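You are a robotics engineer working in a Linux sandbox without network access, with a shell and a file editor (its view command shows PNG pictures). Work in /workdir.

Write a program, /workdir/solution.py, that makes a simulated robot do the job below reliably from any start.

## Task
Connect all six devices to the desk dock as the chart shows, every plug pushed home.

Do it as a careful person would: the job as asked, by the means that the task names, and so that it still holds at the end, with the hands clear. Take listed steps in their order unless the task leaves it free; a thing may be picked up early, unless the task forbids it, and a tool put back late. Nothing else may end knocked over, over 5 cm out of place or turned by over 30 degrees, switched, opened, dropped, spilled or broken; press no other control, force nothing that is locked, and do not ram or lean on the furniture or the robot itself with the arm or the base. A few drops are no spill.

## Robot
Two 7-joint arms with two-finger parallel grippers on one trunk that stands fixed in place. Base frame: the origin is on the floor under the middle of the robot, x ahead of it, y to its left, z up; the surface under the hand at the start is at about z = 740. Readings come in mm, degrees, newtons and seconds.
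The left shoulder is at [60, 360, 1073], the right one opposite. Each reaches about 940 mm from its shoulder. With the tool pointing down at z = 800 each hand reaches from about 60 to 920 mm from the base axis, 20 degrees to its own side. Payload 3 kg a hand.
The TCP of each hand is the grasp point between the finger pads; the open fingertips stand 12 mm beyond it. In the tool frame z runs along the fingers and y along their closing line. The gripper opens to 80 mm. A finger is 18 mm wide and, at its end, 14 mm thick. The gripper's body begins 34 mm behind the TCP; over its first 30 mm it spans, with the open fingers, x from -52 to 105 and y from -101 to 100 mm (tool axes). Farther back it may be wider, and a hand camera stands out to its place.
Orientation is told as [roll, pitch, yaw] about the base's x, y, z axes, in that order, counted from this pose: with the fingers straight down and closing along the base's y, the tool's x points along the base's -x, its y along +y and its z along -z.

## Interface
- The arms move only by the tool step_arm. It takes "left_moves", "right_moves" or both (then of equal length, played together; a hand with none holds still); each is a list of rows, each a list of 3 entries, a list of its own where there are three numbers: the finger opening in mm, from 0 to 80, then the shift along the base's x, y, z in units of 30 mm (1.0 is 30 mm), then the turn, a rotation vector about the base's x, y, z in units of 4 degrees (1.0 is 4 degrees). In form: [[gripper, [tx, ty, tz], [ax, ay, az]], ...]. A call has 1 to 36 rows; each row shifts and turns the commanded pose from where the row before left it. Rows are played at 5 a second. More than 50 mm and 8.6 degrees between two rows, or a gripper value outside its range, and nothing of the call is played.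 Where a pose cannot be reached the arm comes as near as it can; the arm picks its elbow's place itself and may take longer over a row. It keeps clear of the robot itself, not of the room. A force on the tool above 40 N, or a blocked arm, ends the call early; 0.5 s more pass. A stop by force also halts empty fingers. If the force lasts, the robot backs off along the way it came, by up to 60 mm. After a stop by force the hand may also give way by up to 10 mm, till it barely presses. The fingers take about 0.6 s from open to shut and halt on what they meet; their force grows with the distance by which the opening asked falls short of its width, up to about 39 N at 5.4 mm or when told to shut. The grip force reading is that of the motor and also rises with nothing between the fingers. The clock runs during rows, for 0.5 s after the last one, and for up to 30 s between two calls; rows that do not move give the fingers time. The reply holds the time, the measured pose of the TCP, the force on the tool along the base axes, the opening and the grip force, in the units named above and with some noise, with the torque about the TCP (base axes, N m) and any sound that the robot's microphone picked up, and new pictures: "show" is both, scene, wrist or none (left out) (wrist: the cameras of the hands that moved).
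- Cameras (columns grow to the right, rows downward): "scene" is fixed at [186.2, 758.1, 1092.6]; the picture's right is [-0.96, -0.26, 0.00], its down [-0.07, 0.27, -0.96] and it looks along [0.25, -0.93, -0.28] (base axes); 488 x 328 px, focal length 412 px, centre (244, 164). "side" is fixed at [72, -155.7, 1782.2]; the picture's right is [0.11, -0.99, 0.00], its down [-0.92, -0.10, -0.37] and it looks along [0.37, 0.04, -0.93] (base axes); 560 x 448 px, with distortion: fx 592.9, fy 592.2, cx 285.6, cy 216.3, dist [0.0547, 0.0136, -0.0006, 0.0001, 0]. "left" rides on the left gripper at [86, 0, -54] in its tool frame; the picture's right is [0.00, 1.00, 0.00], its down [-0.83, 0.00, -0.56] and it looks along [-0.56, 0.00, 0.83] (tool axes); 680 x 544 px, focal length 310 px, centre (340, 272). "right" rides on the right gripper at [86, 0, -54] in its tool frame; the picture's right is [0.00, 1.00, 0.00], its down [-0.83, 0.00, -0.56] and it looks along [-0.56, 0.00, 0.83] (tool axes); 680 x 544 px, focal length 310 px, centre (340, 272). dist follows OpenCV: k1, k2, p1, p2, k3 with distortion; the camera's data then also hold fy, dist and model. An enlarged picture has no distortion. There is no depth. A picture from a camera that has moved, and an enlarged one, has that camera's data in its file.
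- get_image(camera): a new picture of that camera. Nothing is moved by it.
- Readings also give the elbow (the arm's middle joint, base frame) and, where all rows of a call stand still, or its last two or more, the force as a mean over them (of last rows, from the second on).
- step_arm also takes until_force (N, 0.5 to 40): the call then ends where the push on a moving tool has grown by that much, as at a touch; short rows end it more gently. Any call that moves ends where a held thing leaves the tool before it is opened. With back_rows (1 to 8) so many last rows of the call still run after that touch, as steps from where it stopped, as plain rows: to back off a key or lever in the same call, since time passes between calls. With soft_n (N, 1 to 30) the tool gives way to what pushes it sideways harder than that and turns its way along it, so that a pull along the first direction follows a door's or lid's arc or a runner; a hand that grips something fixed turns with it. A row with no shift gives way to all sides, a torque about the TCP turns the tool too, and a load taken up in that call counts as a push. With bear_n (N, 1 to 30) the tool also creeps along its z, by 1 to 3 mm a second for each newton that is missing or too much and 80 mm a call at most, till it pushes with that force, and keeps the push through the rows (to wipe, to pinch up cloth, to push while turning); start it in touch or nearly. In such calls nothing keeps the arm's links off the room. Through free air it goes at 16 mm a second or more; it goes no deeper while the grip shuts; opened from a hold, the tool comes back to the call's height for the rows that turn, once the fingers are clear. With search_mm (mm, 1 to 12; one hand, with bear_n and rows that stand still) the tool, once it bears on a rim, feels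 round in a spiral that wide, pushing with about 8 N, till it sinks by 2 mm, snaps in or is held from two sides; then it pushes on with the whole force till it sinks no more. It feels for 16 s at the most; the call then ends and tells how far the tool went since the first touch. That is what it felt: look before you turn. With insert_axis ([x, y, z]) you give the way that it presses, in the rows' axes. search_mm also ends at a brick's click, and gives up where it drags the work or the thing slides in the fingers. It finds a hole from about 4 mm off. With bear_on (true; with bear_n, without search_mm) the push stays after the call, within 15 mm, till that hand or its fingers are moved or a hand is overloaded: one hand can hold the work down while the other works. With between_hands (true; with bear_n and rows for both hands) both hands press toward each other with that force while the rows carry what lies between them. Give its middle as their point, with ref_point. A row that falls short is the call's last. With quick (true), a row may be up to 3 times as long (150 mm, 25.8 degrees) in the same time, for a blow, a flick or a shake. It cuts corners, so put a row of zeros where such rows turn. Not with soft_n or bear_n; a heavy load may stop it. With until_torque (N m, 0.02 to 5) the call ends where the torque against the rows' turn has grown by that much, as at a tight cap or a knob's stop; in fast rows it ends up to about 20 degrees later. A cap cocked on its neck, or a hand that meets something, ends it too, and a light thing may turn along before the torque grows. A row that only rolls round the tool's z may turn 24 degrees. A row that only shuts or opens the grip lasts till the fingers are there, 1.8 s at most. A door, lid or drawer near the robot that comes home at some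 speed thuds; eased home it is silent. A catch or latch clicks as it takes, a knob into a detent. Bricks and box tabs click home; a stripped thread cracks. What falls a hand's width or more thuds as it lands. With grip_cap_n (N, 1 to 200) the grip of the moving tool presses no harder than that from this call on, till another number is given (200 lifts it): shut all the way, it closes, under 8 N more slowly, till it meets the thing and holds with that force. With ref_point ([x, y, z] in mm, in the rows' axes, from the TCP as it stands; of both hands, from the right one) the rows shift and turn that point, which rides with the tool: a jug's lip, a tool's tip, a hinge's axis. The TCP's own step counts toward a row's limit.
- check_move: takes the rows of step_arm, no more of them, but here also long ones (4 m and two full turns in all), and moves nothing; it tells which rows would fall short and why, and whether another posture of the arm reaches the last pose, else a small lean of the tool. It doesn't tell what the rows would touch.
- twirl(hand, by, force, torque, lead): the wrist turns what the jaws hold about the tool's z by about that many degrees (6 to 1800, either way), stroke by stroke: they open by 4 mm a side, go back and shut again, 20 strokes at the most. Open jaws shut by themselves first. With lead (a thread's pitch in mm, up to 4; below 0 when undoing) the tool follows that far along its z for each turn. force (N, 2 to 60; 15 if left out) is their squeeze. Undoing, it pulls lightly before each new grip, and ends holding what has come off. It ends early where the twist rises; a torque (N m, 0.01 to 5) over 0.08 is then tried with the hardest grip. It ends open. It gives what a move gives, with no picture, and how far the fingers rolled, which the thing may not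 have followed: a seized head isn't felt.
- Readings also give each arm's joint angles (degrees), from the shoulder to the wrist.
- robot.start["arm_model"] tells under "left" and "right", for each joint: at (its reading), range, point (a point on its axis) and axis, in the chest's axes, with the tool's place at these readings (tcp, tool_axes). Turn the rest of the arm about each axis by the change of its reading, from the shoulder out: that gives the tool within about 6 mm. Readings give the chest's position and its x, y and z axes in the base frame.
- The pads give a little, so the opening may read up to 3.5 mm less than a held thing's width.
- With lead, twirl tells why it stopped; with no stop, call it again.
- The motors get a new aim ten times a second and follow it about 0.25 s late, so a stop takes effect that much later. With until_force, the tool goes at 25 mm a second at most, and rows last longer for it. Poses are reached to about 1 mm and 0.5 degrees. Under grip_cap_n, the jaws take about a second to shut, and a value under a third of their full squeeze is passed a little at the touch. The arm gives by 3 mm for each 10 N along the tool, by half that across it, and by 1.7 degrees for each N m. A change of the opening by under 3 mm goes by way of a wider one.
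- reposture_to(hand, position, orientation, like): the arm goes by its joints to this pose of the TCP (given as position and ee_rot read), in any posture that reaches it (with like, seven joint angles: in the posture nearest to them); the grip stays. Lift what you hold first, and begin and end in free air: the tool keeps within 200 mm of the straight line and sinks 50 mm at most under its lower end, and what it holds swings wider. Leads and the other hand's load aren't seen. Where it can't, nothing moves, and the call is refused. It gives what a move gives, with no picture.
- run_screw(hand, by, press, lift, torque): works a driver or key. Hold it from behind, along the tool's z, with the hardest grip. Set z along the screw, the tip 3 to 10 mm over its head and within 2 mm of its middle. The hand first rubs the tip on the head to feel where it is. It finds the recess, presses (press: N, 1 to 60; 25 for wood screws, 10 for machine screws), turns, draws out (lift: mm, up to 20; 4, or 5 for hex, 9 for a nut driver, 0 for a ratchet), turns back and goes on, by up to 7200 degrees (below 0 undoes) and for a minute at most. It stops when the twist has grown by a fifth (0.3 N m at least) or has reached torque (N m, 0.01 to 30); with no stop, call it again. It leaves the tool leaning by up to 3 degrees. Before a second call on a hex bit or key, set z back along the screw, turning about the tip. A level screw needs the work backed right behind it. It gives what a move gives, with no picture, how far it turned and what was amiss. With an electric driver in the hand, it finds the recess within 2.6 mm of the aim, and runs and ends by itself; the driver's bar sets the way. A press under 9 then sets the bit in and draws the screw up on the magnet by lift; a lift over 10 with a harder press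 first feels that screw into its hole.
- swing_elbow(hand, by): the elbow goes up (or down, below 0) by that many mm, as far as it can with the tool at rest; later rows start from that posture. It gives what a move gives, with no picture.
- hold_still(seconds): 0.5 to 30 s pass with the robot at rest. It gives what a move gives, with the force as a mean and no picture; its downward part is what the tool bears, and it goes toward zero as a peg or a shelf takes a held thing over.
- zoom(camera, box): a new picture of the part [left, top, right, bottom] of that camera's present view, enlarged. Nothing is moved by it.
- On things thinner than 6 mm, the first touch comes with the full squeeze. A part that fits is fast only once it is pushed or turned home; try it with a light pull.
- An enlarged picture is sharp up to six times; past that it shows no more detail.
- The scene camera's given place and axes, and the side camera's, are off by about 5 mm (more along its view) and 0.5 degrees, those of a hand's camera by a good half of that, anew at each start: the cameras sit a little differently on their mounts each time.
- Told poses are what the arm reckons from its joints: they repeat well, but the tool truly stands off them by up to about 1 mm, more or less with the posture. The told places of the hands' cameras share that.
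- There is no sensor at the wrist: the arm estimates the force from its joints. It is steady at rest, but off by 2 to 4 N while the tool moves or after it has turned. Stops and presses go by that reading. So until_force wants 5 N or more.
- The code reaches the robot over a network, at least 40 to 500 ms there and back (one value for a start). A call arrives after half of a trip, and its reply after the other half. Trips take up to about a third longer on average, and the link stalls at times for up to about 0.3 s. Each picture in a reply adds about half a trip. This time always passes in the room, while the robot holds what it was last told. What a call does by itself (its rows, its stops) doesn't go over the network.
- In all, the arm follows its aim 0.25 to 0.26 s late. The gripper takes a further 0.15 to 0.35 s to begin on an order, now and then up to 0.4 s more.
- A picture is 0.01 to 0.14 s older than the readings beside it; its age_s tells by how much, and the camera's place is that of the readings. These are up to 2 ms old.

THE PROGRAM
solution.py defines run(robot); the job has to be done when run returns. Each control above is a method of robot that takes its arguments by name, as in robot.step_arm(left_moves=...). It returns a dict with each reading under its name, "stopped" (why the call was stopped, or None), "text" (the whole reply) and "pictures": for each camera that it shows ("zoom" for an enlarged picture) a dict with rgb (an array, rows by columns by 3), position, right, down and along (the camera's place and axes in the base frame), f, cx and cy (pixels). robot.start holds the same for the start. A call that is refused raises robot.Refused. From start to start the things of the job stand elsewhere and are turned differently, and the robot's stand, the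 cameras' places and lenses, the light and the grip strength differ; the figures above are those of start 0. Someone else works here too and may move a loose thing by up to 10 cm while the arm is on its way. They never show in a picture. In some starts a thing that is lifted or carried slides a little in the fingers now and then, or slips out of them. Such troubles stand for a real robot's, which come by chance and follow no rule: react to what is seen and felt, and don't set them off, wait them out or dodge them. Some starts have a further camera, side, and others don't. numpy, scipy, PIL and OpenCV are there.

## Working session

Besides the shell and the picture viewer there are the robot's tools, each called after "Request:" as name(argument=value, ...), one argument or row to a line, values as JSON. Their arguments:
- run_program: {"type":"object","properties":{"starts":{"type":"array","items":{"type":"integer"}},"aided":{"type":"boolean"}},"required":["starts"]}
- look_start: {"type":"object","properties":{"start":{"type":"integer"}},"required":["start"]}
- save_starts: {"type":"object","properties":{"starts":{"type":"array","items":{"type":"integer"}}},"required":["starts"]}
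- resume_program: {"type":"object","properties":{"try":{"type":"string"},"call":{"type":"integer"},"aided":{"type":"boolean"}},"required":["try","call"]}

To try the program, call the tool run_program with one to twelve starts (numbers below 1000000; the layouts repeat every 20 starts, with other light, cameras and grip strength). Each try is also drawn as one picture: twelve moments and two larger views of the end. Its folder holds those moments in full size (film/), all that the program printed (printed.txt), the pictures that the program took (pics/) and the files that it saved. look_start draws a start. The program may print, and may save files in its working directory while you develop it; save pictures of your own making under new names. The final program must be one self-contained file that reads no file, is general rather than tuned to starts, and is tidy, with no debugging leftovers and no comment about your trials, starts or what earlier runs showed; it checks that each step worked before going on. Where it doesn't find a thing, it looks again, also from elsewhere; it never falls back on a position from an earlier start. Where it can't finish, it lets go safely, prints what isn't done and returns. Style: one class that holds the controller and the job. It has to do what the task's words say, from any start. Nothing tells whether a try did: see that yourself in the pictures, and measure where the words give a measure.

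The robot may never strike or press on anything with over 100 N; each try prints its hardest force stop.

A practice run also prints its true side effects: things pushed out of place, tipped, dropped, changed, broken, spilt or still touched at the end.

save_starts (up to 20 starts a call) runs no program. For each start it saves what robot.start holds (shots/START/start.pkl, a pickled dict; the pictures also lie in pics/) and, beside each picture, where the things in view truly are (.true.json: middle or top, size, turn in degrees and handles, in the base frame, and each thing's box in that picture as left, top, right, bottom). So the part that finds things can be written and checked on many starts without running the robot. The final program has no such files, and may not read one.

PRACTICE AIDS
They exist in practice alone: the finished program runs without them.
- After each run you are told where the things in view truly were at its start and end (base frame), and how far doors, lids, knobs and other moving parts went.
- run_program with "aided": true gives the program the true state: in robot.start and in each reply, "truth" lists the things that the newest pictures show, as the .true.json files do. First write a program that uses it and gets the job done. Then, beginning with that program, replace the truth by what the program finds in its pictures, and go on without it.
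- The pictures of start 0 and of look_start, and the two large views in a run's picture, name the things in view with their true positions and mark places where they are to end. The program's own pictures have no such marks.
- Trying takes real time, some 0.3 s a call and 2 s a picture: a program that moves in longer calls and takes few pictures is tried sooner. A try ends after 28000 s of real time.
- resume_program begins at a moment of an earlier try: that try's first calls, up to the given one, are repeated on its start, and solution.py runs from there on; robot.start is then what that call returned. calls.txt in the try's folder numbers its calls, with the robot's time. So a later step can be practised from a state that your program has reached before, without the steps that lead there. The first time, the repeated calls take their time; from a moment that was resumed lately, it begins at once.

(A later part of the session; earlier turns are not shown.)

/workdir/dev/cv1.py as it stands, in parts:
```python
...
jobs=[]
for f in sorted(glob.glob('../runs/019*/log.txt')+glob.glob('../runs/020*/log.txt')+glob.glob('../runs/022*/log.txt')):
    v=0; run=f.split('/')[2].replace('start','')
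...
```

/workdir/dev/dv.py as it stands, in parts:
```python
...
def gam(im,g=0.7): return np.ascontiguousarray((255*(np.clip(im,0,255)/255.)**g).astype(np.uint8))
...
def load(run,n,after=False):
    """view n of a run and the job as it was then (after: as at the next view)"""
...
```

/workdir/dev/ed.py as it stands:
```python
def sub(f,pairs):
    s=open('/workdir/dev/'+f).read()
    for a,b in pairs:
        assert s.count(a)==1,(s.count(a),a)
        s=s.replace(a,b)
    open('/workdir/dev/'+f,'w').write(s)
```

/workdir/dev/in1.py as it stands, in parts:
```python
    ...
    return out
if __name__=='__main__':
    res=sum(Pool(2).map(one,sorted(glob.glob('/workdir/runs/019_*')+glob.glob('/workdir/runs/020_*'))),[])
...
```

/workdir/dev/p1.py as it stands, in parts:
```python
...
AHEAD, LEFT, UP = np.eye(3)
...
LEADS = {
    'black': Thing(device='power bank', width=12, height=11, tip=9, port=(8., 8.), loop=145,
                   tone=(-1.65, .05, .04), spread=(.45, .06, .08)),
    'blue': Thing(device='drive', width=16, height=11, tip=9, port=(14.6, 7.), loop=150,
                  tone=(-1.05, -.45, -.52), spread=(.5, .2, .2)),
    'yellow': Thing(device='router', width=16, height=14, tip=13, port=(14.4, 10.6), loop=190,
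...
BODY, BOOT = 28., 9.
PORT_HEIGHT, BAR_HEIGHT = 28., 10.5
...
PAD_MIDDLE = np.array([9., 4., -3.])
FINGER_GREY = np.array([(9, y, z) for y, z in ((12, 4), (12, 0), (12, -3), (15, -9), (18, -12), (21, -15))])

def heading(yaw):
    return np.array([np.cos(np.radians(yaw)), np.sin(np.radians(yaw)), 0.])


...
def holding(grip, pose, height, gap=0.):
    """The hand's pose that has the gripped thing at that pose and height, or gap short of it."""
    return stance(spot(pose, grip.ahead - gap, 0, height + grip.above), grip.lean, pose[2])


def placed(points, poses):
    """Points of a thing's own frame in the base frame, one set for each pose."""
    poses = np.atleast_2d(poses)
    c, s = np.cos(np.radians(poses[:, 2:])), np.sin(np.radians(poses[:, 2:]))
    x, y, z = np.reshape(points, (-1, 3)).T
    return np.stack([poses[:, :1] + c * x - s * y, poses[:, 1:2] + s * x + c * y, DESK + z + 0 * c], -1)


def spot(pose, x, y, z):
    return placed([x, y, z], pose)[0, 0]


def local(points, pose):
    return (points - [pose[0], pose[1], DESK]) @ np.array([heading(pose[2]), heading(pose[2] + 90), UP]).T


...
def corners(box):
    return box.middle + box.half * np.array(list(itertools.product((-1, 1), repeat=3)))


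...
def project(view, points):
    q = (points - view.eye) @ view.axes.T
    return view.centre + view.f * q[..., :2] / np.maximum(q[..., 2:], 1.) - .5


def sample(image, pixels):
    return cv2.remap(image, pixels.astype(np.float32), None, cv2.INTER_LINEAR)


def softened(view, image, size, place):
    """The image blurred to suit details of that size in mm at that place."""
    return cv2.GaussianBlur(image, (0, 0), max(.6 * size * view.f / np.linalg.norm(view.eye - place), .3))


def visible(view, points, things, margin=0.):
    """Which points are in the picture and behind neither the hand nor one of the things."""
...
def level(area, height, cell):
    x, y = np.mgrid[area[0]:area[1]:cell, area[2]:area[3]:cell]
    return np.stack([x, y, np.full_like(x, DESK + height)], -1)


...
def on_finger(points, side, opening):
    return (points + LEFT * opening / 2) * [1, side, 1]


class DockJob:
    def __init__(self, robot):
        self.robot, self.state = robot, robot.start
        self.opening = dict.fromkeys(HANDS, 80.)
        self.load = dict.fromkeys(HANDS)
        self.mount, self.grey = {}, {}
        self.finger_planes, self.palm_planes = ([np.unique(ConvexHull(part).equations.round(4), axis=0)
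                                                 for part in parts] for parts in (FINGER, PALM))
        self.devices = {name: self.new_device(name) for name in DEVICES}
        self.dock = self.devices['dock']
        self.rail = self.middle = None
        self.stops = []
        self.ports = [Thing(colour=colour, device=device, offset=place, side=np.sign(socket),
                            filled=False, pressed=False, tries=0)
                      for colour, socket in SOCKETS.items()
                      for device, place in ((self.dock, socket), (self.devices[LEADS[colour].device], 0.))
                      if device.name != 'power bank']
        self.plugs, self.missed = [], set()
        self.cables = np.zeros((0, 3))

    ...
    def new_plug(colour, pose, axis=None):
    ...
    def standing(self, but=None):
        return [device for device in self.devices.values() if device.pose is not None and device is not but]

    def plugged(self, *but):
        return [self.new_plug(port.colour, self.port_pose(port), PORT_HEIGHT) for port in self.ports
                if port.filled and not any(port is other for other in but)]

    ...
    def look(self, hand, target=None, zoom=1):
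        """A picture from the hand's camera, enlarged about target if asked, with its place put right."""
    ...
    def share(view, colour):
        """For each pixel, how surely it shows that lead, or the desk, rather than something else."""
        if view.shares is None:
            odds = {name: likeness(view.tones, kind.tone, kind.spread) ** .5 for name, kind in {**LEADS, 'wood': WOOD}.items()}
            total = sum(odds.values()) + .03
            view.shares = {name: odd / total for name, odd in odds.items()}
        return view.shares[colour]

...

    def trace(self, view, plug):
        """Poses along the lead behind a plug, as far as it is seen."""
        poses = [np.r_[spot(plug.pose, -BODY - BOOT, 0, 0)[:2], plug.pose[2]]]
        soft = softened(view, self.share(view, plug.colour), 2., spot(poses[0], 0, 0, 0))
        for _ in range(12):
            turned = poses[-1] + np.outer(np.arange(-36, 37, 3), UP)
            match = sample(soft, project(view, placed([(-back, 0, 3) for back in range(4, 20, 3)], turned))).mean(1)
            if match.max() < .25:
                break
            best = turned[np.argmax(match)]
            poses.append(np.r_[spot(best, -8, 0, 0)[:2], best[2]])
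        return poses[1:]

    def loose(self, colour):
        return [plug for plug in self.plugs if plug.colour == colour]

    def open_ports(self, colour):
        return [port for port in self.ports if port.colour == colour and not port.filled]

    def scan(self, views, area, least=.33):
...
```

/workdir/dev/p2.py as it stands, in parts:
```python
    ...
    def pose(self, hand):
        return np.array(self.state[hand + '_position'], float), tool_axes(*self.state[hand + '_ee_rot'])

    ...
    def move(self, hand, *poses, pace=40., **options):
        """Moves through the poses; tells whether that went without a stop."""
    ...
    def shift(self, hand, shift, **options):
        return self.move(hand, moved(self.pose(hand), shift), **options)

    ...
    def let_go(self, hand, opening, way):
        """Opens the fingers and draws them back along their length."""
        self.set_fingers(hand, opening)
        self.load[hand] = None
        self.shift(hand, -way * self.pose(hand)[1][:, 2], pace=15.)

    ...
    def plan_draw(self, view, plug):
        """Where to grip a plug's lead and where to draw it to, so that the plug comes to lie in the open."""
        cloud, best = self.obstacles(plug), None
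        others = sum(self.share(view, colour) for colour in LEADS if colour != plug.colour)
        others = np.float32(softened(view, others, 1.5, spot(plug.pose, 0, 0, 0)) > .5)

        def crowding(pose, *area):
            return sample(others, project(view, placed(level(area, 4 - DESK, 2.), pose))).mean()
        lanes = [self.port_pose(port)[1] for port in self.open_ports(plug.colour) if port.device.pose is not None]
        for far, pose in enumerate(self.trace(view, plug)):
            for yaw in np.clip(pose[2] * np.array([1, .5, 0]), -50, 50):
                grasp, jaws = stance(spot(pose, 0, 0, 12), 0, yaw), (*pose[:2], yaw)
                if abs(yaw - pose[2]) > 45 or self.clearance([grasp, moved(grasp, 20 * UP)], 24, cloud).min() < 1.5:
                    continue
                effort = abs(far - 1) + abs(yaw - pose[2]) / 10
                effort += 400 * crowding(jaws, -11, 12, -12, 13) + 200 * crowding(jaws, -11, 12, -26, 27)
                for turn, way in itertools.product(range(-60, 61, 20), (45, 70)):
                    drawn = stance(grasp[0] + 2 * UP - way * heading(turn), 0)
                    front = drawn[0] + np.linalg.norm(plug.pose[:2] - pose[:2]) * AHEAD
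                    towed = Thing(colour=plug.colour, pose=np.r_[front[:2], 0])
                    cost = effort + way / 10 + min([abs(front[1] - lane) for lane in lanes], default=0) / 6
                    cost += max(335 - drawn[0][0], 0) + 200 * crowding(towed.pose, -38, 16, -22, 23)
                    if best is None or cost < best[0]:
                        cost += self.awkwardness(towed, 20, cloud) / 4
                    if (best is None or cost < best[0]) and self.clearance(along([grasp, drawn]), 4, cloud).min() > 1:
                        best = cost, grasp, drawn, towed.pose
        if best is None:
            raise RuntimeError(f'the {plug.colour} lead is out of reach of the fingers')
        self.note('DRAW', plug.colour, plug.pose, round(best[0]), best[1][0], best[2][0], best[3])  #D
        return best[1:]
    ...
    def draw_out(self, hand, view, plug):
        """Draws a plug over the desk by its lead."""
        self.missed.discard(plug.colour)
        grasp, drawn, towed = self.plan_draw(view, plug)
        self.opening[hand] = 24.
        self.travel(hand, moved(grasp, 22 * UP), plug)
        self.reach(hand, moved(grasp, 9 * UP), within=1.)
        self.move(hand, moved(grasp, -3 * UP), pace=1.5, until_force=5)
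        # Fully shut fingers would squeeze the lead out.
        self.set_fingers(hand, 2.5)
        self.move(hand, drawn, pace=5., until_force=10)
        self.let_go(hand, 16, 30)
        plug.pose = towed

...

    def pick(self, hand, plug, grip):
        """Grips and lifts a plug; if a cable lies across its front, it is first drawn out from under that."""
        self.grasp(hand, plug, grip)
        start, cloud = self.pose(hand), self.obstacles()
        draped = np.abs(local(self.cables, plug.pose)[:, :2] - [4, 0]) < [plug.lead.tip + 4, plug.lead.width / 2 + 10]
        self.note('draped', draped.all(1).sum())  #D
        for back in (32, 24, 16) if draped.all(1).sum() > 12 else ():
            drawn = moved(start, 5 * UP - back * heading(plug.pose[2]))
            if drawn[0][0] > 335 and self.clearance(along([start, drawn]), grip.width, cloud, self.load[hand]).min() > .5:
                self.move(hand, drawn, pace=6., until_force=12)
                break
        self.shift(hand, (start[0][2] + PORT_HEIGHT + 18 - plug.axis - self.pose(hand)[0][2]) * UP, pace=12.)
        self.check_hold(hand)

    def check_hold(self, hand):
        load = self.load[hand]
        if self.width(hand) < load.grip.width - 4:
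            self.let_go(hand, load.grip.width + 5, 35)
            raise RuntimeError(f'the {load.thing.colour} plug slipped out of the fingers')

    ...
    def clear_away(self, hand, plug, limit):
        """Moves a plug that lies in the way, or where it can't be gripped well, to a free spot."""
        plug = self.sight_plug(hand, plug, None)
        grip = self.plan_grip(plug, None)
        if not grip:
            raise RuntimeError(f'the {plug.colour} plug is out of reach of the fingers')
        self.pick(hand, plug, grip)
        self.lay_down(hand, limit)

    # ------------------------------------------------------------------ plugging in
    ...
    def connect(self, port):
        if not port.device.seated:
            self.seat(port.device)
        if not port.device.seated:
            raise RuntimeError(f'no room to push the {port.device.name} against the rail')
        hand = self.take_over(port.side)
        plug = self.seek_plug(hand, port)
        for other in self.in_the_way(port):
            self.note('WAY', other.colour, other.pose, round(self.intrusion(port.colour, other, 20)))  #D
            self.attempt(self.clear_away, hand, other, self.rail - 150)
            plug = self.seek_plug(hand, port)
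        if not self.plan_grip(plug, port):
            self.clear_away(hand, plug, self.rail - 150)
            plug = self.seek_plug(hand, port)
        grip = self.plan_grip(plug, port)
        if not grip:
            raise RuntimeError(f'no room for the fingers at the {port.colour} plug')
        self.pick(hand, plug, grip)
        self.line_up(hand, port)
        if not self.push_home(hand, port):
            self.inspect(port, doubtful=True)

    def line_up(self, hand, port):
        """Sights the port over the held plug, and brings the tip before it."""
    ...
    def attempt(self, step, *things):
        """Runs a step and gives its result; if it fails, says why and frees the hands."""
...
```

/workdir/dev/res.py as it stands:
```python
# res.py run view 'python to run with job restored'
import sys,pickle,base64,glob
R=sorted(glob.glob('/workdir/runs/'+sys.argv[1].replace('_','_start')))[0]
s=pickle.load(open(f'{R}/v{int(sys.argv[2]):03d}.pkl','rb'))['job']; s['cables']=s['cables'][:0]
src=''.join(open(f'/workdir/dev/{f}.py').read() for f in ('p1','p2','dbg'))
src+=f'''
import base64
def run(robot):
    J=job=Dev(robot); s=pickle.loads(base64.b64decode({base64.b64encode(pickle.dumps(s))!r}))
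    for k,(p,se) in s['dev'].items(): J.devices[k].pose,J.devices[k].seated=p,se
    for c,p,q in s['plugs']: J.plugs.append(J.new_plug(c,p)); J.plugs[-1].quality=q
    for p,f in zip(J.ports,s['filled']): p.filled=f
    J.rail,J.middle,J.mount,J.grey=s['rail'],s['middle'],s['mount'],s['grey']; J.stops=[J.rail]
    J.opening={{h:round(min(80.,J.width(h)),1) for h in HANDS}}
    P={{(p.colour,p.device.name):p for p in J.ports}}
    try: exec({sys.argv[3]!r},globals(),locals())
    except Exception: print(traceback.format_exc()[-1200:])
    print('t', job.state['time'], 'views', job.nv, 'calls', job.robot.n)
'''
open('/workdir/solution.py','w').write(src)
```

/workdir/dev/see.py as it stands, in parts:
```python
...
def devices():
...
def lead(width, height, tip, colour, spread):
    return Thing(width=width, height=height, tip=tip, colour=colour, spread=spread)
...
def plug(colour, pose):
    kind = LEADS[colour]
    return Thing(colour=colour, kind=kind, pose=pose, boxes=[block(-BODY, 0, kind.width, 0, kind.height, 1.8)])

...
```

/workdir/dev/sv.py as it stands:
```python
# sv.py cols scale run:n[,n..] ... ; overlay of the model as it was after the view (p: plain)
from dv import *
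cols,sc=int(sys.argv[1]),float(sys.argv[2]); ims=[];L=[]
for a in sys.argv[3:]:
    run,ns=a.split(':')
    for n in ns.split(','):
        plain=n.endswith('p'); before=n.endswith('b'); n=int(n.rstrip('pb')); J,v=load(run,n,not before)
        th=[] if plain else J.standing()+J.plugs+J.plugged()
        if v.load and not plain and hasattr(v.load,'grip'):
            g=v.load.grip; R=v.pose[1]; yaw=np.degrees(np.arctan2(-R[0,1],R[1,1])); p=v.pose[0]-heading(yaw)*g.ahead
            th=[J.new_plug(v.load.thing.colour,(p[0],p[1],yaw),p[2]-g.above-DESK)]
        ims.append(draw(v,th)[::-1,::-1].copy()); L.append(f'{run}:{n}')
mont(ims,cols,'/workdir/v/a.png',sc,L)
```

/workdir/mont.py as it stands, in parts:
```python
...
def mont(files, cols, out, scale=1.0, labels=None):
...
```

View /workdir/v/a.png

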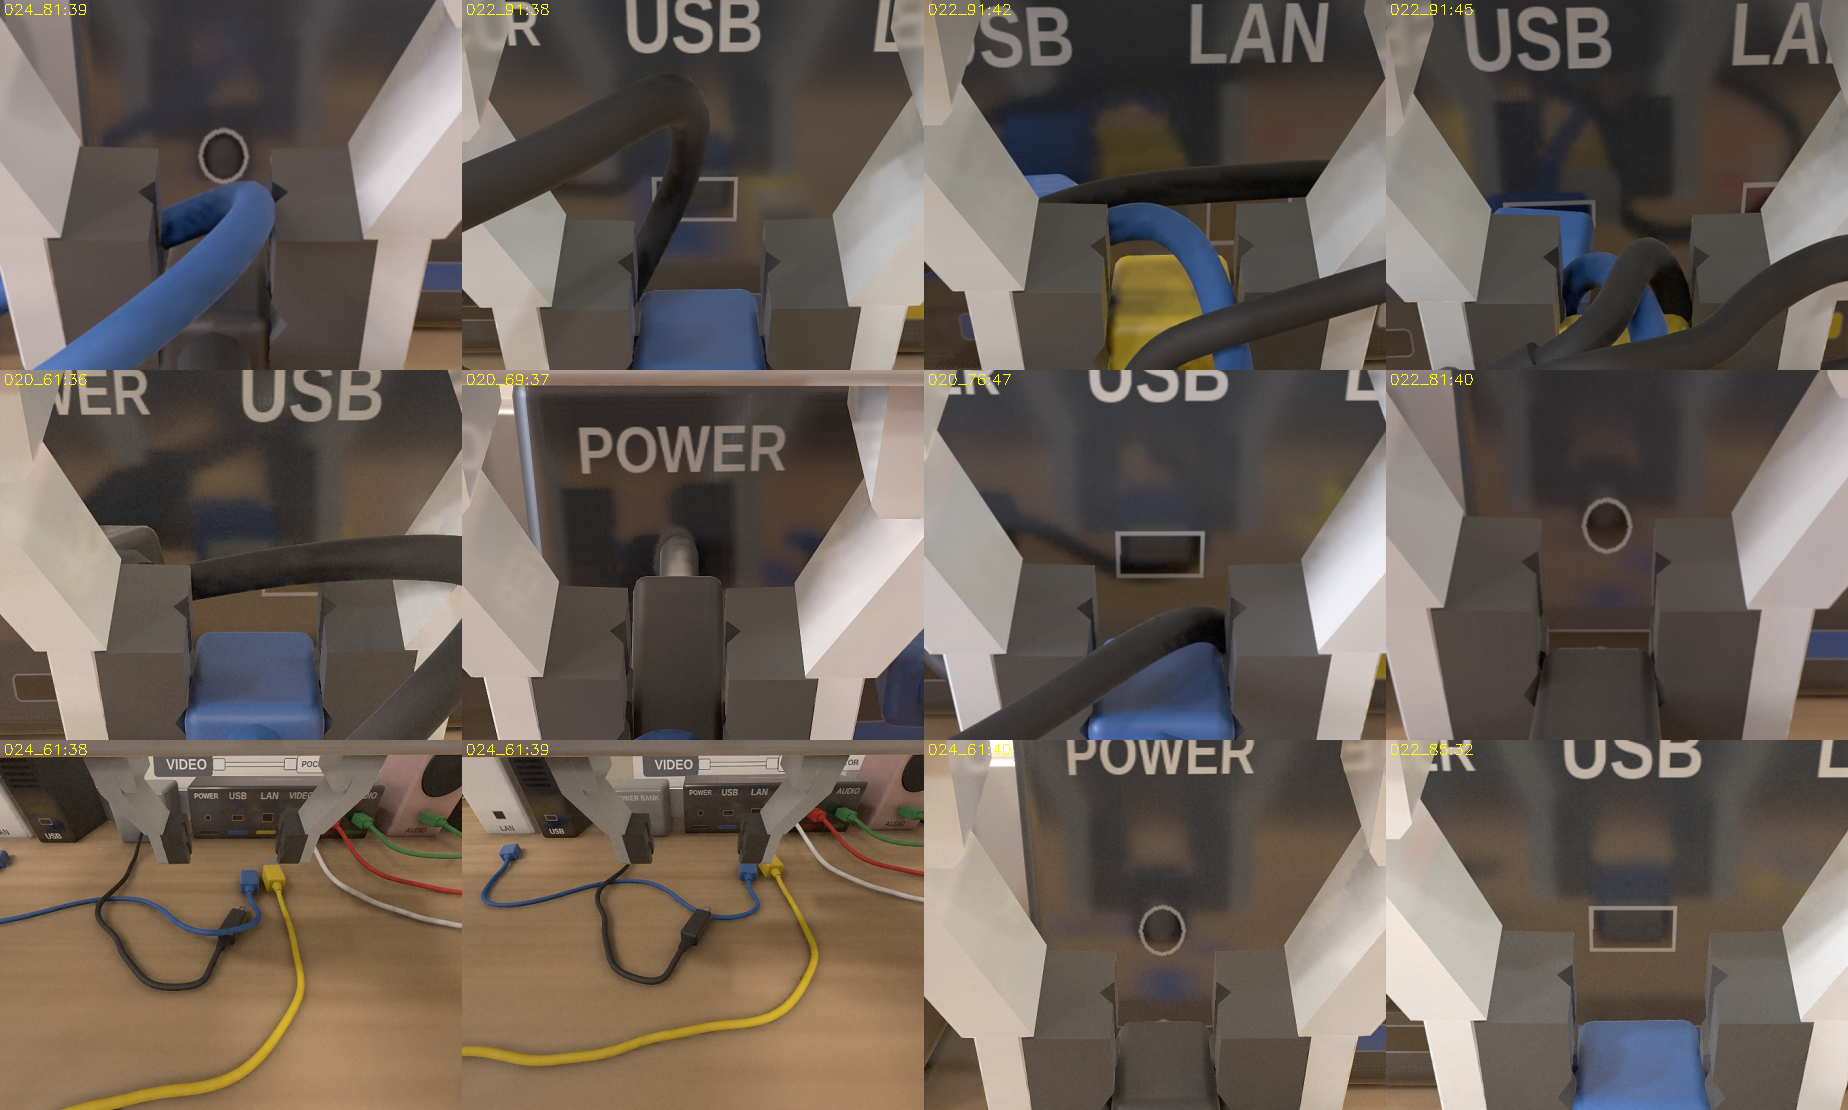

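```bash
cd /workdir/dev; sed -n '/def look(/,/def develop/p' p1.py | head -14; cat > e3.py <<'E'
from ed import sub
s=open('p1.py').read()
a=s.index("    def trace(self, view, plug):"); b=s.index("    def loose(self, colour):")
s=s[:a]+'''    def trace(self, view, plug):
        """Poses along a plug's end of its lead, the nearest first."""
        place, plugs = spot(plug.pose, -BODY / 2, 0, 0), self.plugs + self.plugged()
        plane = level(np.repeat(place[:2], 2) + [-170, 40, -170, 170], 3, 1.5)
        own = sample(softened(view, self.share(view, plug.colour), 1.5, place), project(view, plane)) > .55
        points = plane[own & visible(view, plane, self.standing() + plugs, 3.)][:, :2]
        other = next((end for end in plugs if end.colour == plug.colour and end is not plug), self.devices[plug.lead.device])
        apart, poses = np.linalg.norm(points - place[:2], axis=1), []
        for point in points[np.argsort(apart)]:
            if other.pose is not None and np.linalg.norm(point - other.pose[:2]) < np.linalg.norm(point - place[:2]):
                continue
            near = points[np.linalg.norm(points - point, axis=1) < 9]
            if len(near) > 16 and all(np.linalg.norm(near.mean(0) - pose[:2]) > 8 for pose in poses):
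                spread, axes = np.linalg.eigh(np.cov(near.T))
                if spread[1] > 4 * spread[0]:
                    poses.append(np.r_[near.mean(0), (np.degrees(np.arctan2(*axes[::-1, 1])) + 90) % 180 - 90])
        return poses

'''+s[b:]
open('p1.py','w').write(s)
sub('p2.py',[
("for far, pose in enumerate(self.trace(view, plug)):","for pose in self.trace(view, plug):"),
("np.array([1, .5, 0]), -50, 50):","np.array([1, .5, 0]), -40, 40):"),
('''                effort = abs(far - 1) + abs(yaw - pose[2]) / 10
''','''                relative = local(spot(plug.pose, 0, 0, 0), jaws)[:2]
                effort = abs(np.linalg.norm(relative) - 53) / 8 + abs(yaw - pose[2]) / 10
'''),
('''                    front = drawn[0] + np.linalg.norm(plug.pose[:2] - pose[:2]) * AHEAD
                    towed = Thing(colour=plug.colour, pose=np.r_[front[:2], 0])
                    cost = effort + way / 10 + min([abs(front[1] - lane) for lane in lanes], default=0) / 6
''','''                    towed = Thing(colour=plug.colour, pose=np.r_[drawn[0][:2] + relative, np.clip(plug.pose[2] - yaw, -30, 30)])
                    cost = effort + way / 10 + min([abs(towed.pose[1] - lane) for lane in lanes], default=0) / 6
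'''),
])
E
python e3.py; python t10.py 022_72:39 024_81:42 024_81:43 024_81:41 022_91:27 022_91:41 020_69:36 020_61:35 020_61:44 022_81:39 019_63:37 022_97:22
```

```text
    def look(self, hand, target=None, zoom=1):
        """A picture from the hand's camera, enlarged about target if asked, with its place put right."""
        if target is None:
            picture = self.robot.get_image(camera=hand)['pictures'][hand]
        else:
            position, axes = self.pose(hand)
            x, y, z = (target - position) @ axes - CAMERA
            middle = np.array([340, 272]) + 310 * np.array([y, -.827 * x - .563 * z]) / (.827 * z - .563 * x)
            size = np.array([5, 4]) * round(136 / zoom)
            corner = np.clip(middle - size / 2, 0, [680, 544] - size).astype(int)
            picture = self.robot.zoom(camera=hand, box=[*corner.tolist(), *(corner + size).tolist()])['pictures']['zoom']
        u, _, v = np.linalg.svd(np.array([picture[k] for k in ('right', 'down', 'along')], float))
        view = Thing(hand=hand, rgb=picture['rgb'], eye=np.array(picture['position'], float), axes=u @ v, f=picture['f'],
                     centre=np.array([picture['cx'], picture['cy']]), pose=self.pose(hand),
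DRAW red [547.72 -53.4   33.5 ] 9 [498.43 -89.13 752.  ] [ 463.96 -118.05  754.  ] [521.83 -99.16  15.65]
022_72:39 covered False t 0.5
DRAW blue [554.27  73.93 -18.  ] 30 [479.8  103.03 752.  ] [426.17 148.03 754.  ] [505.4  158.81  11.1 ]
024_81:42 covered False t 0.7
DRAW blue [533.38  83.12 115.5 ] 36 [478.48 102.61 752.  ] [424.86 147.61 754.  ] [482.19 157.91  30.  ]
024_81:43 covered False t 0.7
DRAW blue [534.5   82.27 109.  ] 36 [438.64 143.94 752.  ] [372.86 167.88 754.  ] [486.82 170.03  30.  ]
024_81:41 covered False t 0.7
DRAW blue [490.5   -3.95  -1.5 ] 15 [438.5   -2.58 752.  ] [396.22  12.81 754.  ] [448.21  11.44  -1.5 ]
022_91:27 covered False t 0.6
DRAW yellow [491.9 -34.6   2.5] 12 [395.04 -34.77 752.  ] [372.54 -73.74 754.  ] [468.52 -60.75  10.11]
022_91:41 covered True t 0.9
DRAW black [438.7   30.98 -19.  ] 13 [395.37 140.38 752.  ] [353.08 155.77 754.  ] [348.15  38.2  -30.  ]
020_69:36 covered True t 0.8
DRAW blue [526.55  40.3    8.  ] 16 [435.69  77.24 752.  ] [393.4   92.63 754.  ] [439.26   5.93 -30.  ]
020_61:35 covered True t 0.9
DRAW blue [430.95   3.05  -2.5 ] 10 [375.91   2.26 752.  ] [341.44 -26.66 754.  ] [394.19 -42.39 -19.92]
020_61:44 covered True t 0.9
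DRAW black [443.55  26.18 -20.  ] 14 [365.8  115.39 752.  ] [343.3  154.36 754.  ] [345.51  36.04 -30.  ]
022_81:39 covered True t 1.1
DRAW black [544.42 -18.42   3.  ] 11 [490.94 -21.91 752.  ] [468.44  17.06 754.  ] [521.92  20.55   3.  ]
019_63:37 covered False t 0.6
DRAW green [ 442.05 -270.57  -61.  ] 13 [ 415.7  -170.29  752.  ] [ 381.22 -141.36  754.  ] [ 336.95 -235.13  -30.  ]
022_97:22 covered False t 0.8
```

View /workdir/v/a.png

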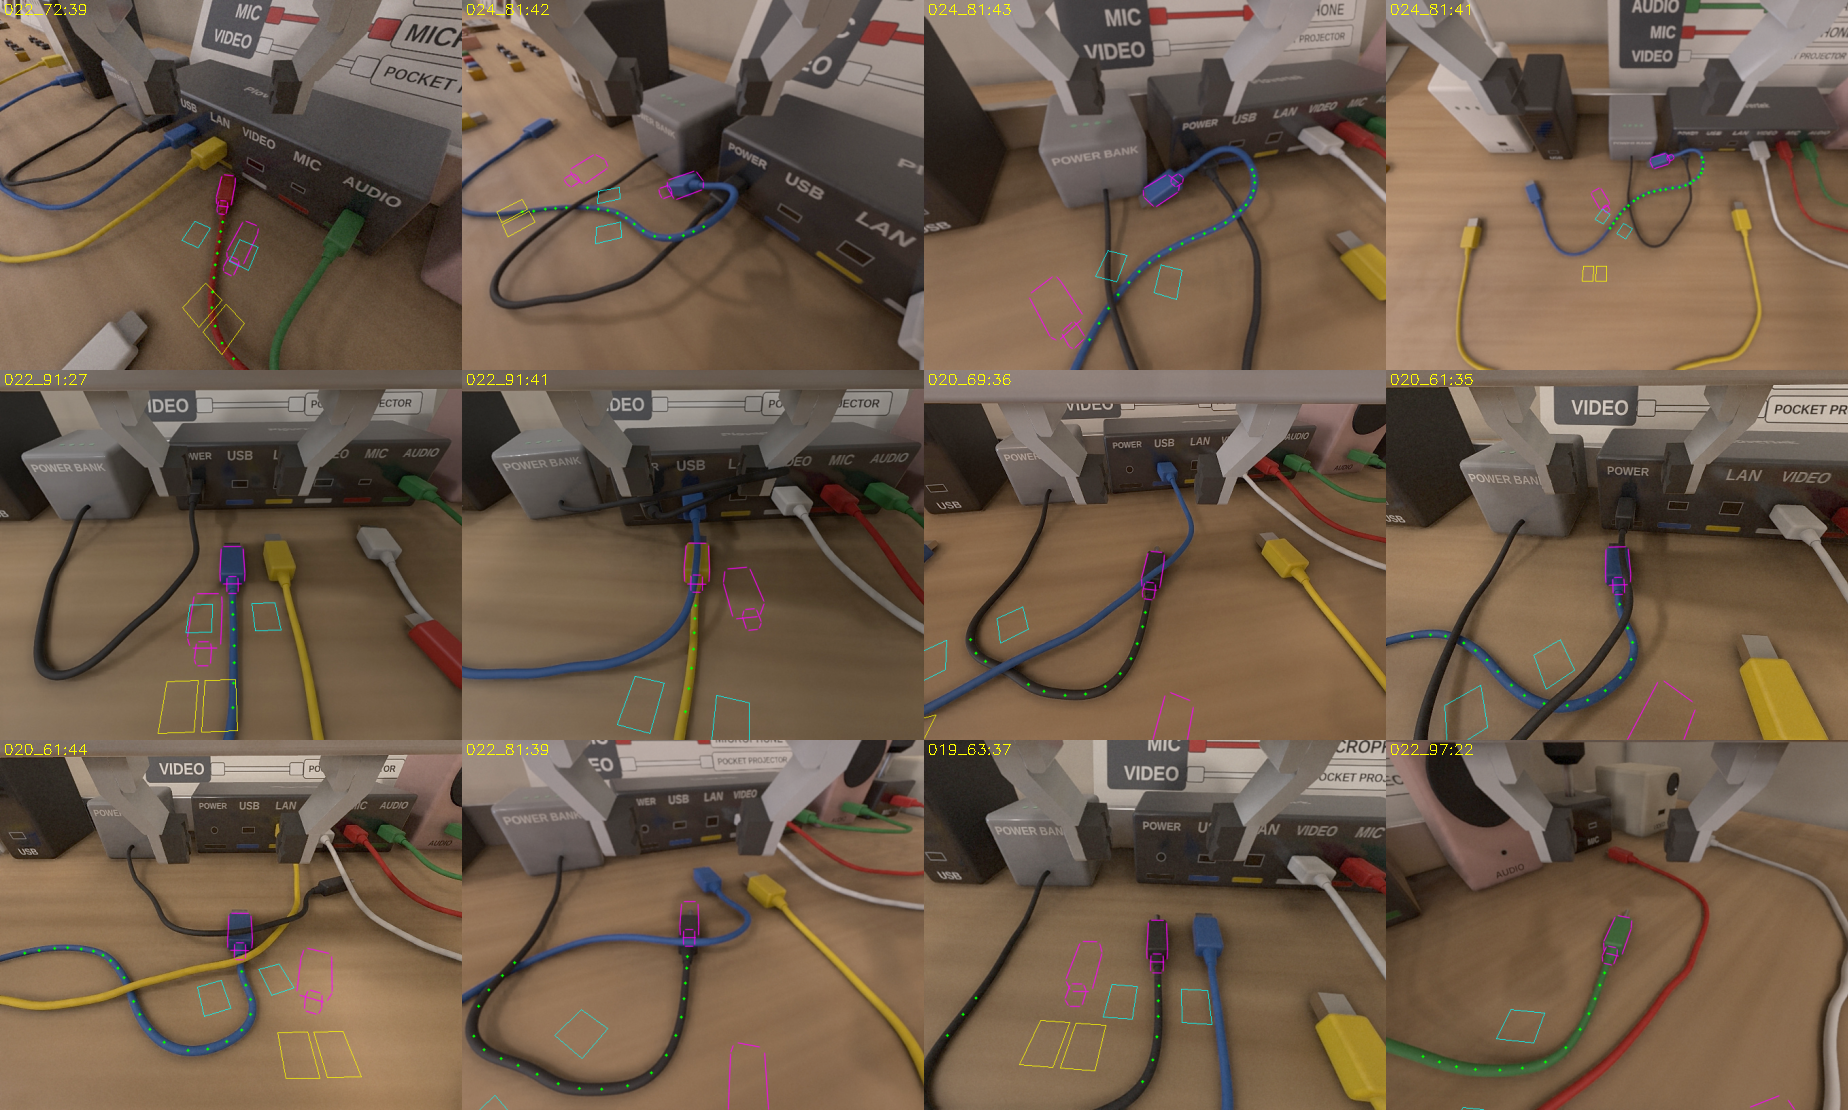

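```bash
cd /workdir/dev; cat > e4.py <<'E'
from ed import sub
sub('p2.py',[
('''                relative = local(spot(plug.pose, 0, 0, 0), jaws)[:2]
                effort = abs(np.linalg.norm(relative) - 53) / 8 + abs(yaw - pose[2]) / 10
''','''                apart = np.linalg.norm(plug.pose[:2] - pose[:2])
                effort = abs(apart - 53 - 20 * (self.draws[plug.colour] // 2 % 4)) / 3 + abs(yaw - pose[2]) / 10
'''),
('''                    towed = Thing(colour=plug.colour, pose=np.r_[drawn[0][:2] + relative, np.clip(plug.pose[2] - yaw, -30, 30)])
''','''                    towed = Thing(colour=plug.colour, pose=plug.pose * [1, 1, .3] - min(1, 60 / apart) * way * heading(turn))
'''),
('''        self.missed.discard(plug.colour)
        grasp, drawn, towed = self.plan_draw(view, plug)
''','''        self.missed.discard(plug.colour)
        grasp, drawn, towed = self.plan_draw(view, plug)
        self.draws[plug.colour] += 1
'''),
])
sub('p1.py',[
("self.plugs, self.missed = [], set()","self.plugs, self.missed, self.draws = [], set(), dict.fromkeys(LEADS, 0)"),
('''    def trace(self, view, plug):''','''    def entangled(self, view):
        """Whether another lead hangs over the held plug or across the fingers."""
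        (tcp, axes), plug = view.pose, view.load.thing
        edge = plug.lead.width / 2 - 2.5
        top = placed([(-back, y, plug.lead.height) for back in range(4, 27, 2) for y in np.linspace(-edge, edge, 5)], plug.pose)[0]
        held = holding(view.load.grip, plug.pose, plug.axis)
        faces = {plug.colour: (top - held[0]) @ held[1]}
        for usual, face in (('black', PAD_FACE), ('white', FINGER_GREY)):
            faces[usual + ' '] = np.vstack([on_finger(face, side, view.opening) for side in (-1, 1)])
        out=[]
        for usual, points in faces.items():
            others = sum(self.share(view, colour) for colour in LEADS if colour not in (usual.strip(), plug.colour))
            out.append((sample(others, project(view, tcp + points[None] @ axes.T)) > .6).mean())
        view.pts=np.vstack(list(faces.values()))
        return out

    def trace(self, view, plug):'''),
("FINGER_GREY = np.array(","PAD_FACE = np.array([(9, y, z) for y in (2, 4.5, 7) for z in range(-4, 8, 2)])\nFINGER_GREY = np.array("),
])
E
python e4.py; cat > cv3.py <<'E'
from dv import *
import re
from multiprocessing import Pool
jobs=[]
for f in sorted(glob.glob('../runs/020*/log.txt')+glob.glob('../runs/022*/log.txt')+glob.glob('../runs/024*/log.txt')):
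    v=0; run=f.split('/')[2].replace('start','')
    for l in open(f):
        if l.startswith('VIEW'): v=int(l.split()[1])
        if l.startswith('port '): jobs.append((run,v,l.split()[1]))
def f(j):
    run,n,c=j; J,v=load(run,n)
    return run,n,c,np.round(J.entangled(v),2).tolist()
if __name__=='__main__':
    R=Pool(2).map(f,jobs); print(len(R))
    for r in R:
        if max(r[3])>0.03: print(*r,end=' | ')
E
python cv3.py
```

```text
400
020_61 36 blue [0.0, 0.0, 0.17] | 020_62 37 blue [0.32, 0.0, 0.0] | 020_62 41 yellow [0.12, 0.0, 0.0] | 020_64 37 blue [0.58, 0.0, 0.0] | 020_64 41 yellow [0.33, 0.0, 0.0] | 020_66 38 blue [0.17, 0.0, 0.0] | 020_66 47 green [0.07, 0.0, 0.0] | 020_67 43 yellow [0.22, 0.0, 0.0] | 020_69 37 black [0.05, 0.0, 0.0] | 020_73 27 green [0.18, 0.0, 0.0] | 020_73 33 white [0.1, 0.0, 0.0] | 020_73 44 blue [0.2, 0.0, 0.0] | 020_73 48 yellow [0.1, 0.0, 0.0] | 020_76 47 blue [0.22, 0.0, 0.0] | 020_77 35 green [0.08, 0.0, 0.0] | 022_72 37 green [1.0, 0.5, 0.17] | 022_81 28 green [0.18, 0.0, 0.0] | 022_86 43 yellow [0.37, 0.0, 0.0] | 022_88 44 yellow [0.13, 0.0, 0.0] | 022_91 23 green [0.3, 0.0, 0.0] | 022_91 42 yellow [0.33, 0.0, 0.0] | 022_91 45 yellow [0.77, 0.0, 0.0] | 022_93 45 yellow [0.35, 0.0, 0.0] | 022_97 35 green [0.3, 0.0, 0.0] | 024_67 34 yellow [0.37, 0.0, 0.0] | 024_67 40 red [0.1, 0.0, 0.0] | 024_71 34 yellow [0.3, 0.0, 0.0] | 024_72 36 green [1.0, 0.61, 0.25] | 024_81 25 green [0.15, 0.0, 0.0] | 024_81 39 black [0.75, 0.25, 0.0] | 024_82 41 yellow [0.07, 0.0, 0.0] | 024_84 37 blue [0.77, 0.0, 0.0] | 024_84 41 yellow [0.13, 0.0, 0.0] | 
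```

```bash
cd /workdir/dev; cat > cv4.py <<'E'
from dv import *
ims=[];Ls=[]
for a in sys.argv[1:]:
    run,n=a.split(':'); J,v=load(run,int(n)); r=J.entangled(v); im=gam(v.rgb[:,:,::-1])
    for p in project(v,v.pose[0]+v.pts@v.pose[1].T): cv2.circle(im,tuple(p.astype(int).tolist()),2,(255,0,255),-1)
    ims.append(im[::-1,::-1].copy()); Ls.append(a+str(np.round(r,2)))
mont(ims,4,'/workdir/v/a.png',0.68,Ls)
E
python cv4.py 020_62:37 020_64:37 022_72:37 024_84:37 022_91:23 022_91:38 020_61:36 022_86:43
```

```text
(no output)
```

View /workdir/v/a.png

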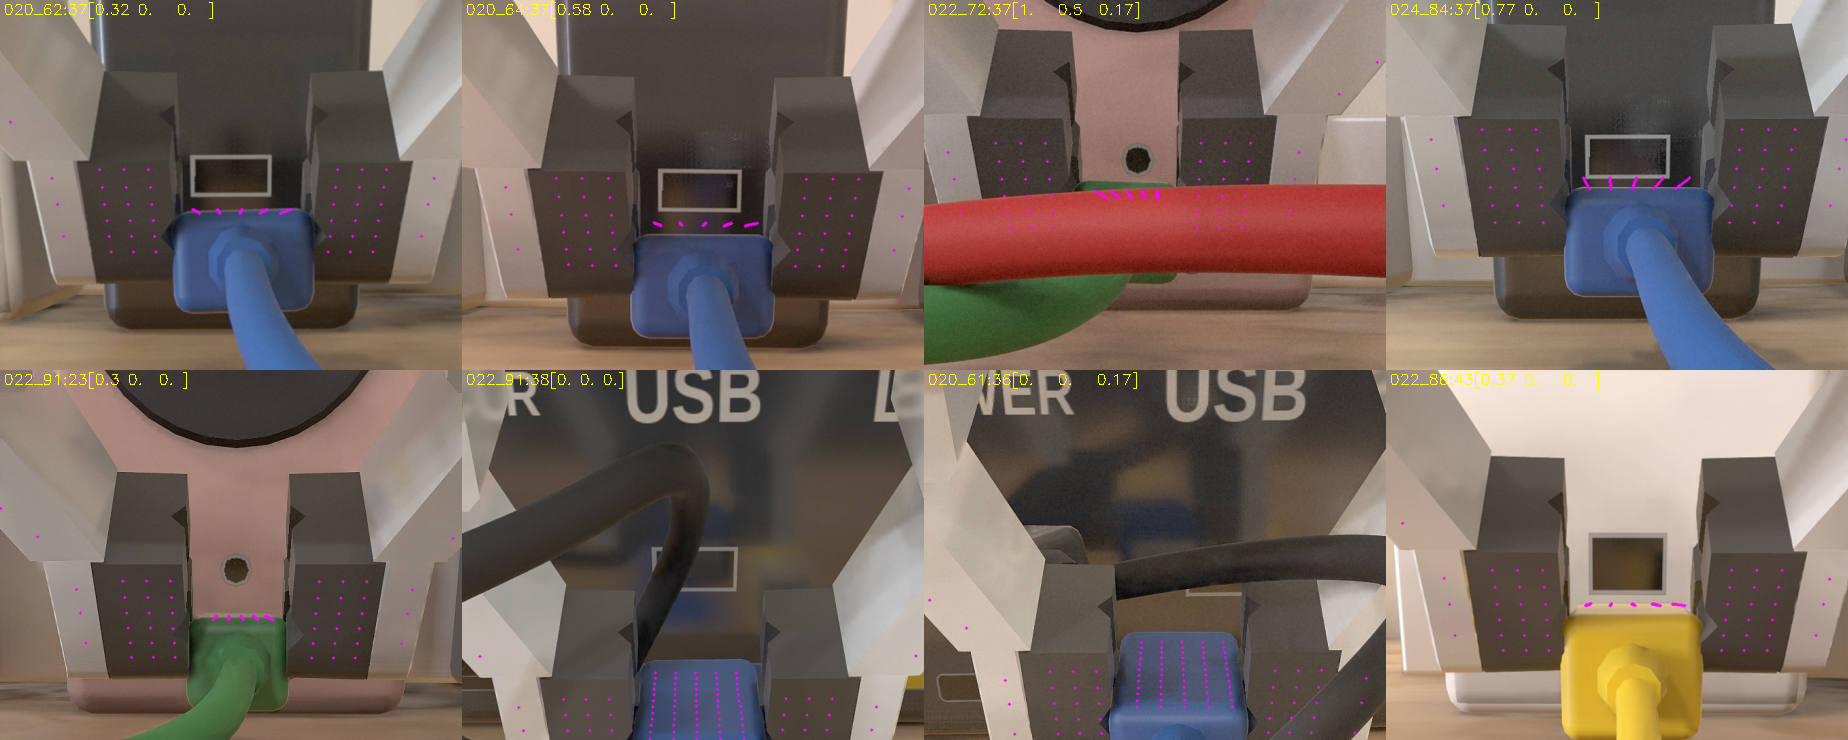

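```bash
cd /workdir/dev; cat > e5.py <<'E'
from ed import sub
s=open('p1.py').read()
a=s.index("    def entangled(self, view):"); b=s.index("    def trace(self, view, plug):")
s=s[:a]+'''    def entangled(self, view):
        """Whether another lead is caught in the hand; one that merely rides on the plug's lead crosses both fingers."""
        (tcp, axes), load = view.pose, view.load

        def crossed(points, usual):
            others = sum(self.share(view, colour) for colour in LEADS if colour not in (usual, load.thing.colour))
            return (sample(others, project(view, tcp + points[None] @ axes.T)) > .6).mean() > .1
        first, second = (any(crossed(on_finger(face, side, view.opening), usual)
                             for face, usual in ((PAD_FACE, 'black'), (FINGER_GREY, 'white'))) for side in (-1, 1))
        body = np.linspace(load.corners[:4].mean(0), load.corners[4:8].mean(0), 15)[:-2]
        return first != second or (not first and crossed(body, None))

'''+s[b:]
open('p1.py','w').write(s)
sub('p2.py',[
('''        self.pick(hand, plug, grip)
        self.line_up(hand, port)
''','''        self.pick(hand, plug, grip, port.tries < 4)
        self.line_up(hand, port)
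'''),
('''    def pick(self, hand, plug, grip):
        """Grips and lifts a plug; if a cable lies across its front, it is first drawn out from under that."""
''','''    def pick(self, hand, plug, grip, alone=True):
        """Grips and lifts a plug, after drawing it from under a cable that lies across its front.
        If it has to come alone and another lead comes with it, it is put back."""
'''),
('''        self.shift(hand, (start[0][2] + PORT_HEIGHT + 18 - plug.axis - self.pose(hand)[0][2]) * UP, pace=12.)
        self.check_hold(hand)
''','''        low = self.pose(hand)
        self.shift(hand, (start[0][2] + PORT_HEIGHT + 18 - plug.axis - low[0][2]) * UP, pace=12.)
        self.check_hold(hand)
        if alone and self.entangled(self.look(hand, self.pose(hand)[0], 3)):
            self.move(hand, low, pace=4., until_force=9)
            self.let_go(hand, grip.opening, 35)
            self.plugs.append(self.new_plug(plug.colour, plug.pose + (low[0] - start[0]) * [1, 1, 0]))
            self.missed.add(plug.colour)
            raise RuntimeError(f'another lead came along with the {plug.colour} plug')
'''),
])
E
python e5.py; sed -i 's/return run,n,c,np.round(J.entangled(v),2).tolist()/return run,n,c,[J.entangled(v)]/' cv3.py; python cv3.py; python t10.py 022_72:39 024_81:42 024_81:43 022_91:27 022_91:41 020_69:36 020_61:35 020_61:44 022_81:39 024_81:37 024_81:38 022_97:22 | grep -v covered
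```

```text
400
020_61 36 blue [True] | 020_69 37 black [np.True_] | 022_74 35 black [np.True_] | 022_91 42 yellow [np.True_] | 022_91 45 yellow [np.True_] | 024_81 39 black [True] | DRAW red [547.72 -53.4   33.5 ] 12 [498.43 -89.13 752.  ] [ 463.43 -149.75  754.  ] [ 513.23 -113.15   10.05]
DRAW blue [554.27  73.93 -18.  ] 48 [498.86  50.49 752.  ] [463.86 -10.14 754.  ] [519.37  13.47  -5.4 ]
DRAW blue [533.38  83.12 115.5 ] 73 [478.48 102.61 752.  ] [443.48 163.23 754.  ] [498.38 143.74  34.65]
DRAW blue [490.5   -3.95  -1.5 ] 15 [412.34  -2.25 752.  ] [367.34  -2.25 754.  ] [455.96  -3.95  -0.45]
DRAW yellow [491.9 -34.6   2.5] 20 [403.53 -35.54 752.  ] [381.03 -74.51 754.  ] [476.62 -61.06   0.75]
DRAW black [438.7   30.98 -19.  ] 29 [385.88  49.25 752.  ] [332.26   4.25 754.  ] [385.07 -14.02  -5.7 ]
DRAW blue [526.55  40.3    8.  ] 26 [435.69  77.24 752.  ] [400.69  16.62 754.  ] [505.14   3.22   2.4 ]
DRAW blue [430.95   3.05  -2.5 ] 15 [375.91   2.26 752.  ] [340.91 -58.36 754.  ] [395.95 -57.57  -0.75]
DRAW black [443.55  26.18 -20.  ] 20 [393.47  45.82 752.  ] [327.69  21.88 754.  ] [377.77   2.24  -6.  ]
DRAW black [438.37  27.93 -19.5 ] 24 [388.68  46.55 752.  ] [322.9   22.61 754.  ] [372.59   3.99  -5.85]
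DRAW black [364.95 -21.2  -45.  ] 43 [358.3  81.5 752. ] [335.8  120.47 754.  ] [351.83   1.52 -13.5 ]
DRAW green [ 442.05 -270.57  -61.  ] 44 [ 416.81 -225.21  752.  ] [ 374.52 -209.82  754.  ] [ 399.76 -255.18  -18.3 ]
```

View /workdir/v/a.png

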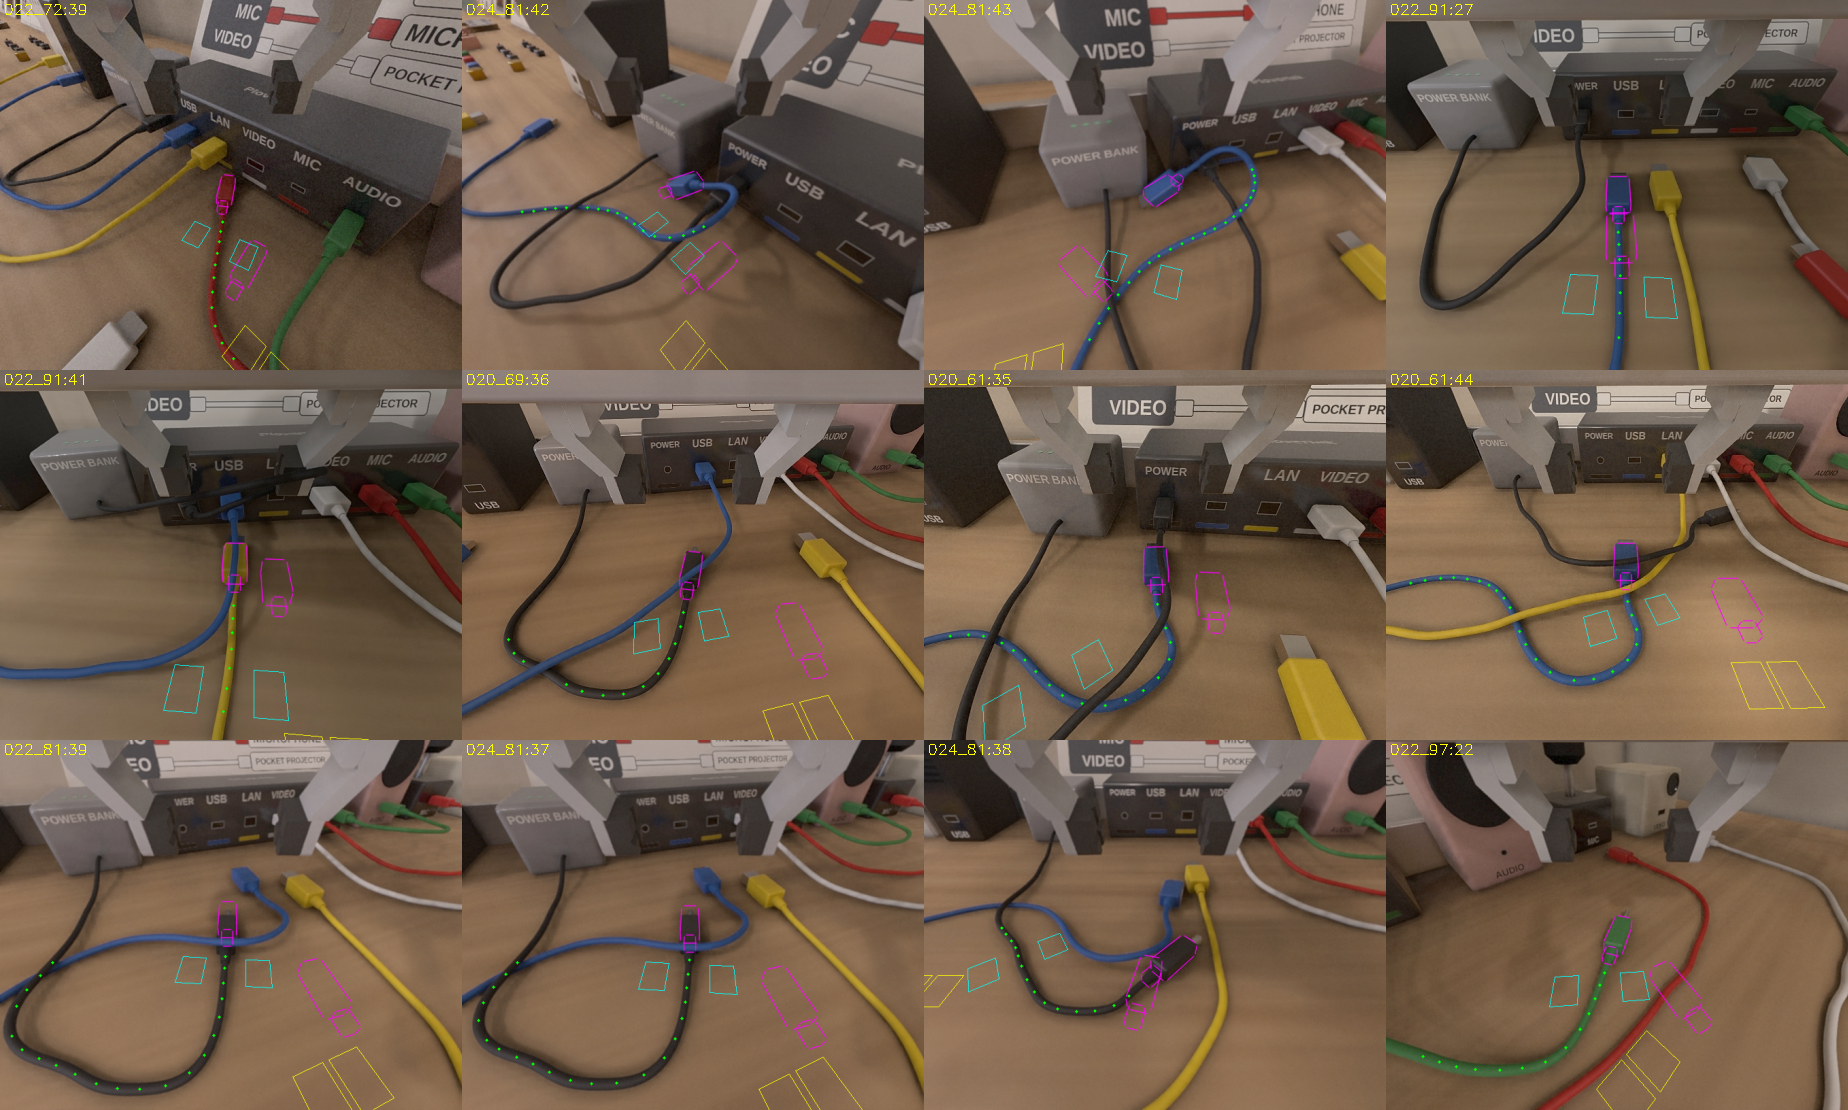

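```bash
cd /workdir/dev; python - <<'E'
from ed import sub
sub('p2.py',[("self.attempt(self.clear_away, hand, other, self.rail - 150)","self.attempt(self.clear_away, hand, other, self.rail - 112)")])
E
python sv.py 2 0.7 022_74:34p,35p; python res.py 024_81 40 'J.attempt(J.connect,P["blue","dock"]); [J.attempt(J.connect,P["blue","dock"]) for _ in range(3) if not P["blue","dock"].filled]; print(P["blue","dock"].filled, J.inspect(P["black","dock"]))'; sed -n 218,223p ../runs/024_start81/calls.txt | cut -c1-150
```

```text
218 361.3 s step_arm
219 363.6 s step_arm
220 365.0 s step_arm
221 366.9 s step_arm
222 367.0 s get_image
223 369.6 s step_arm
```

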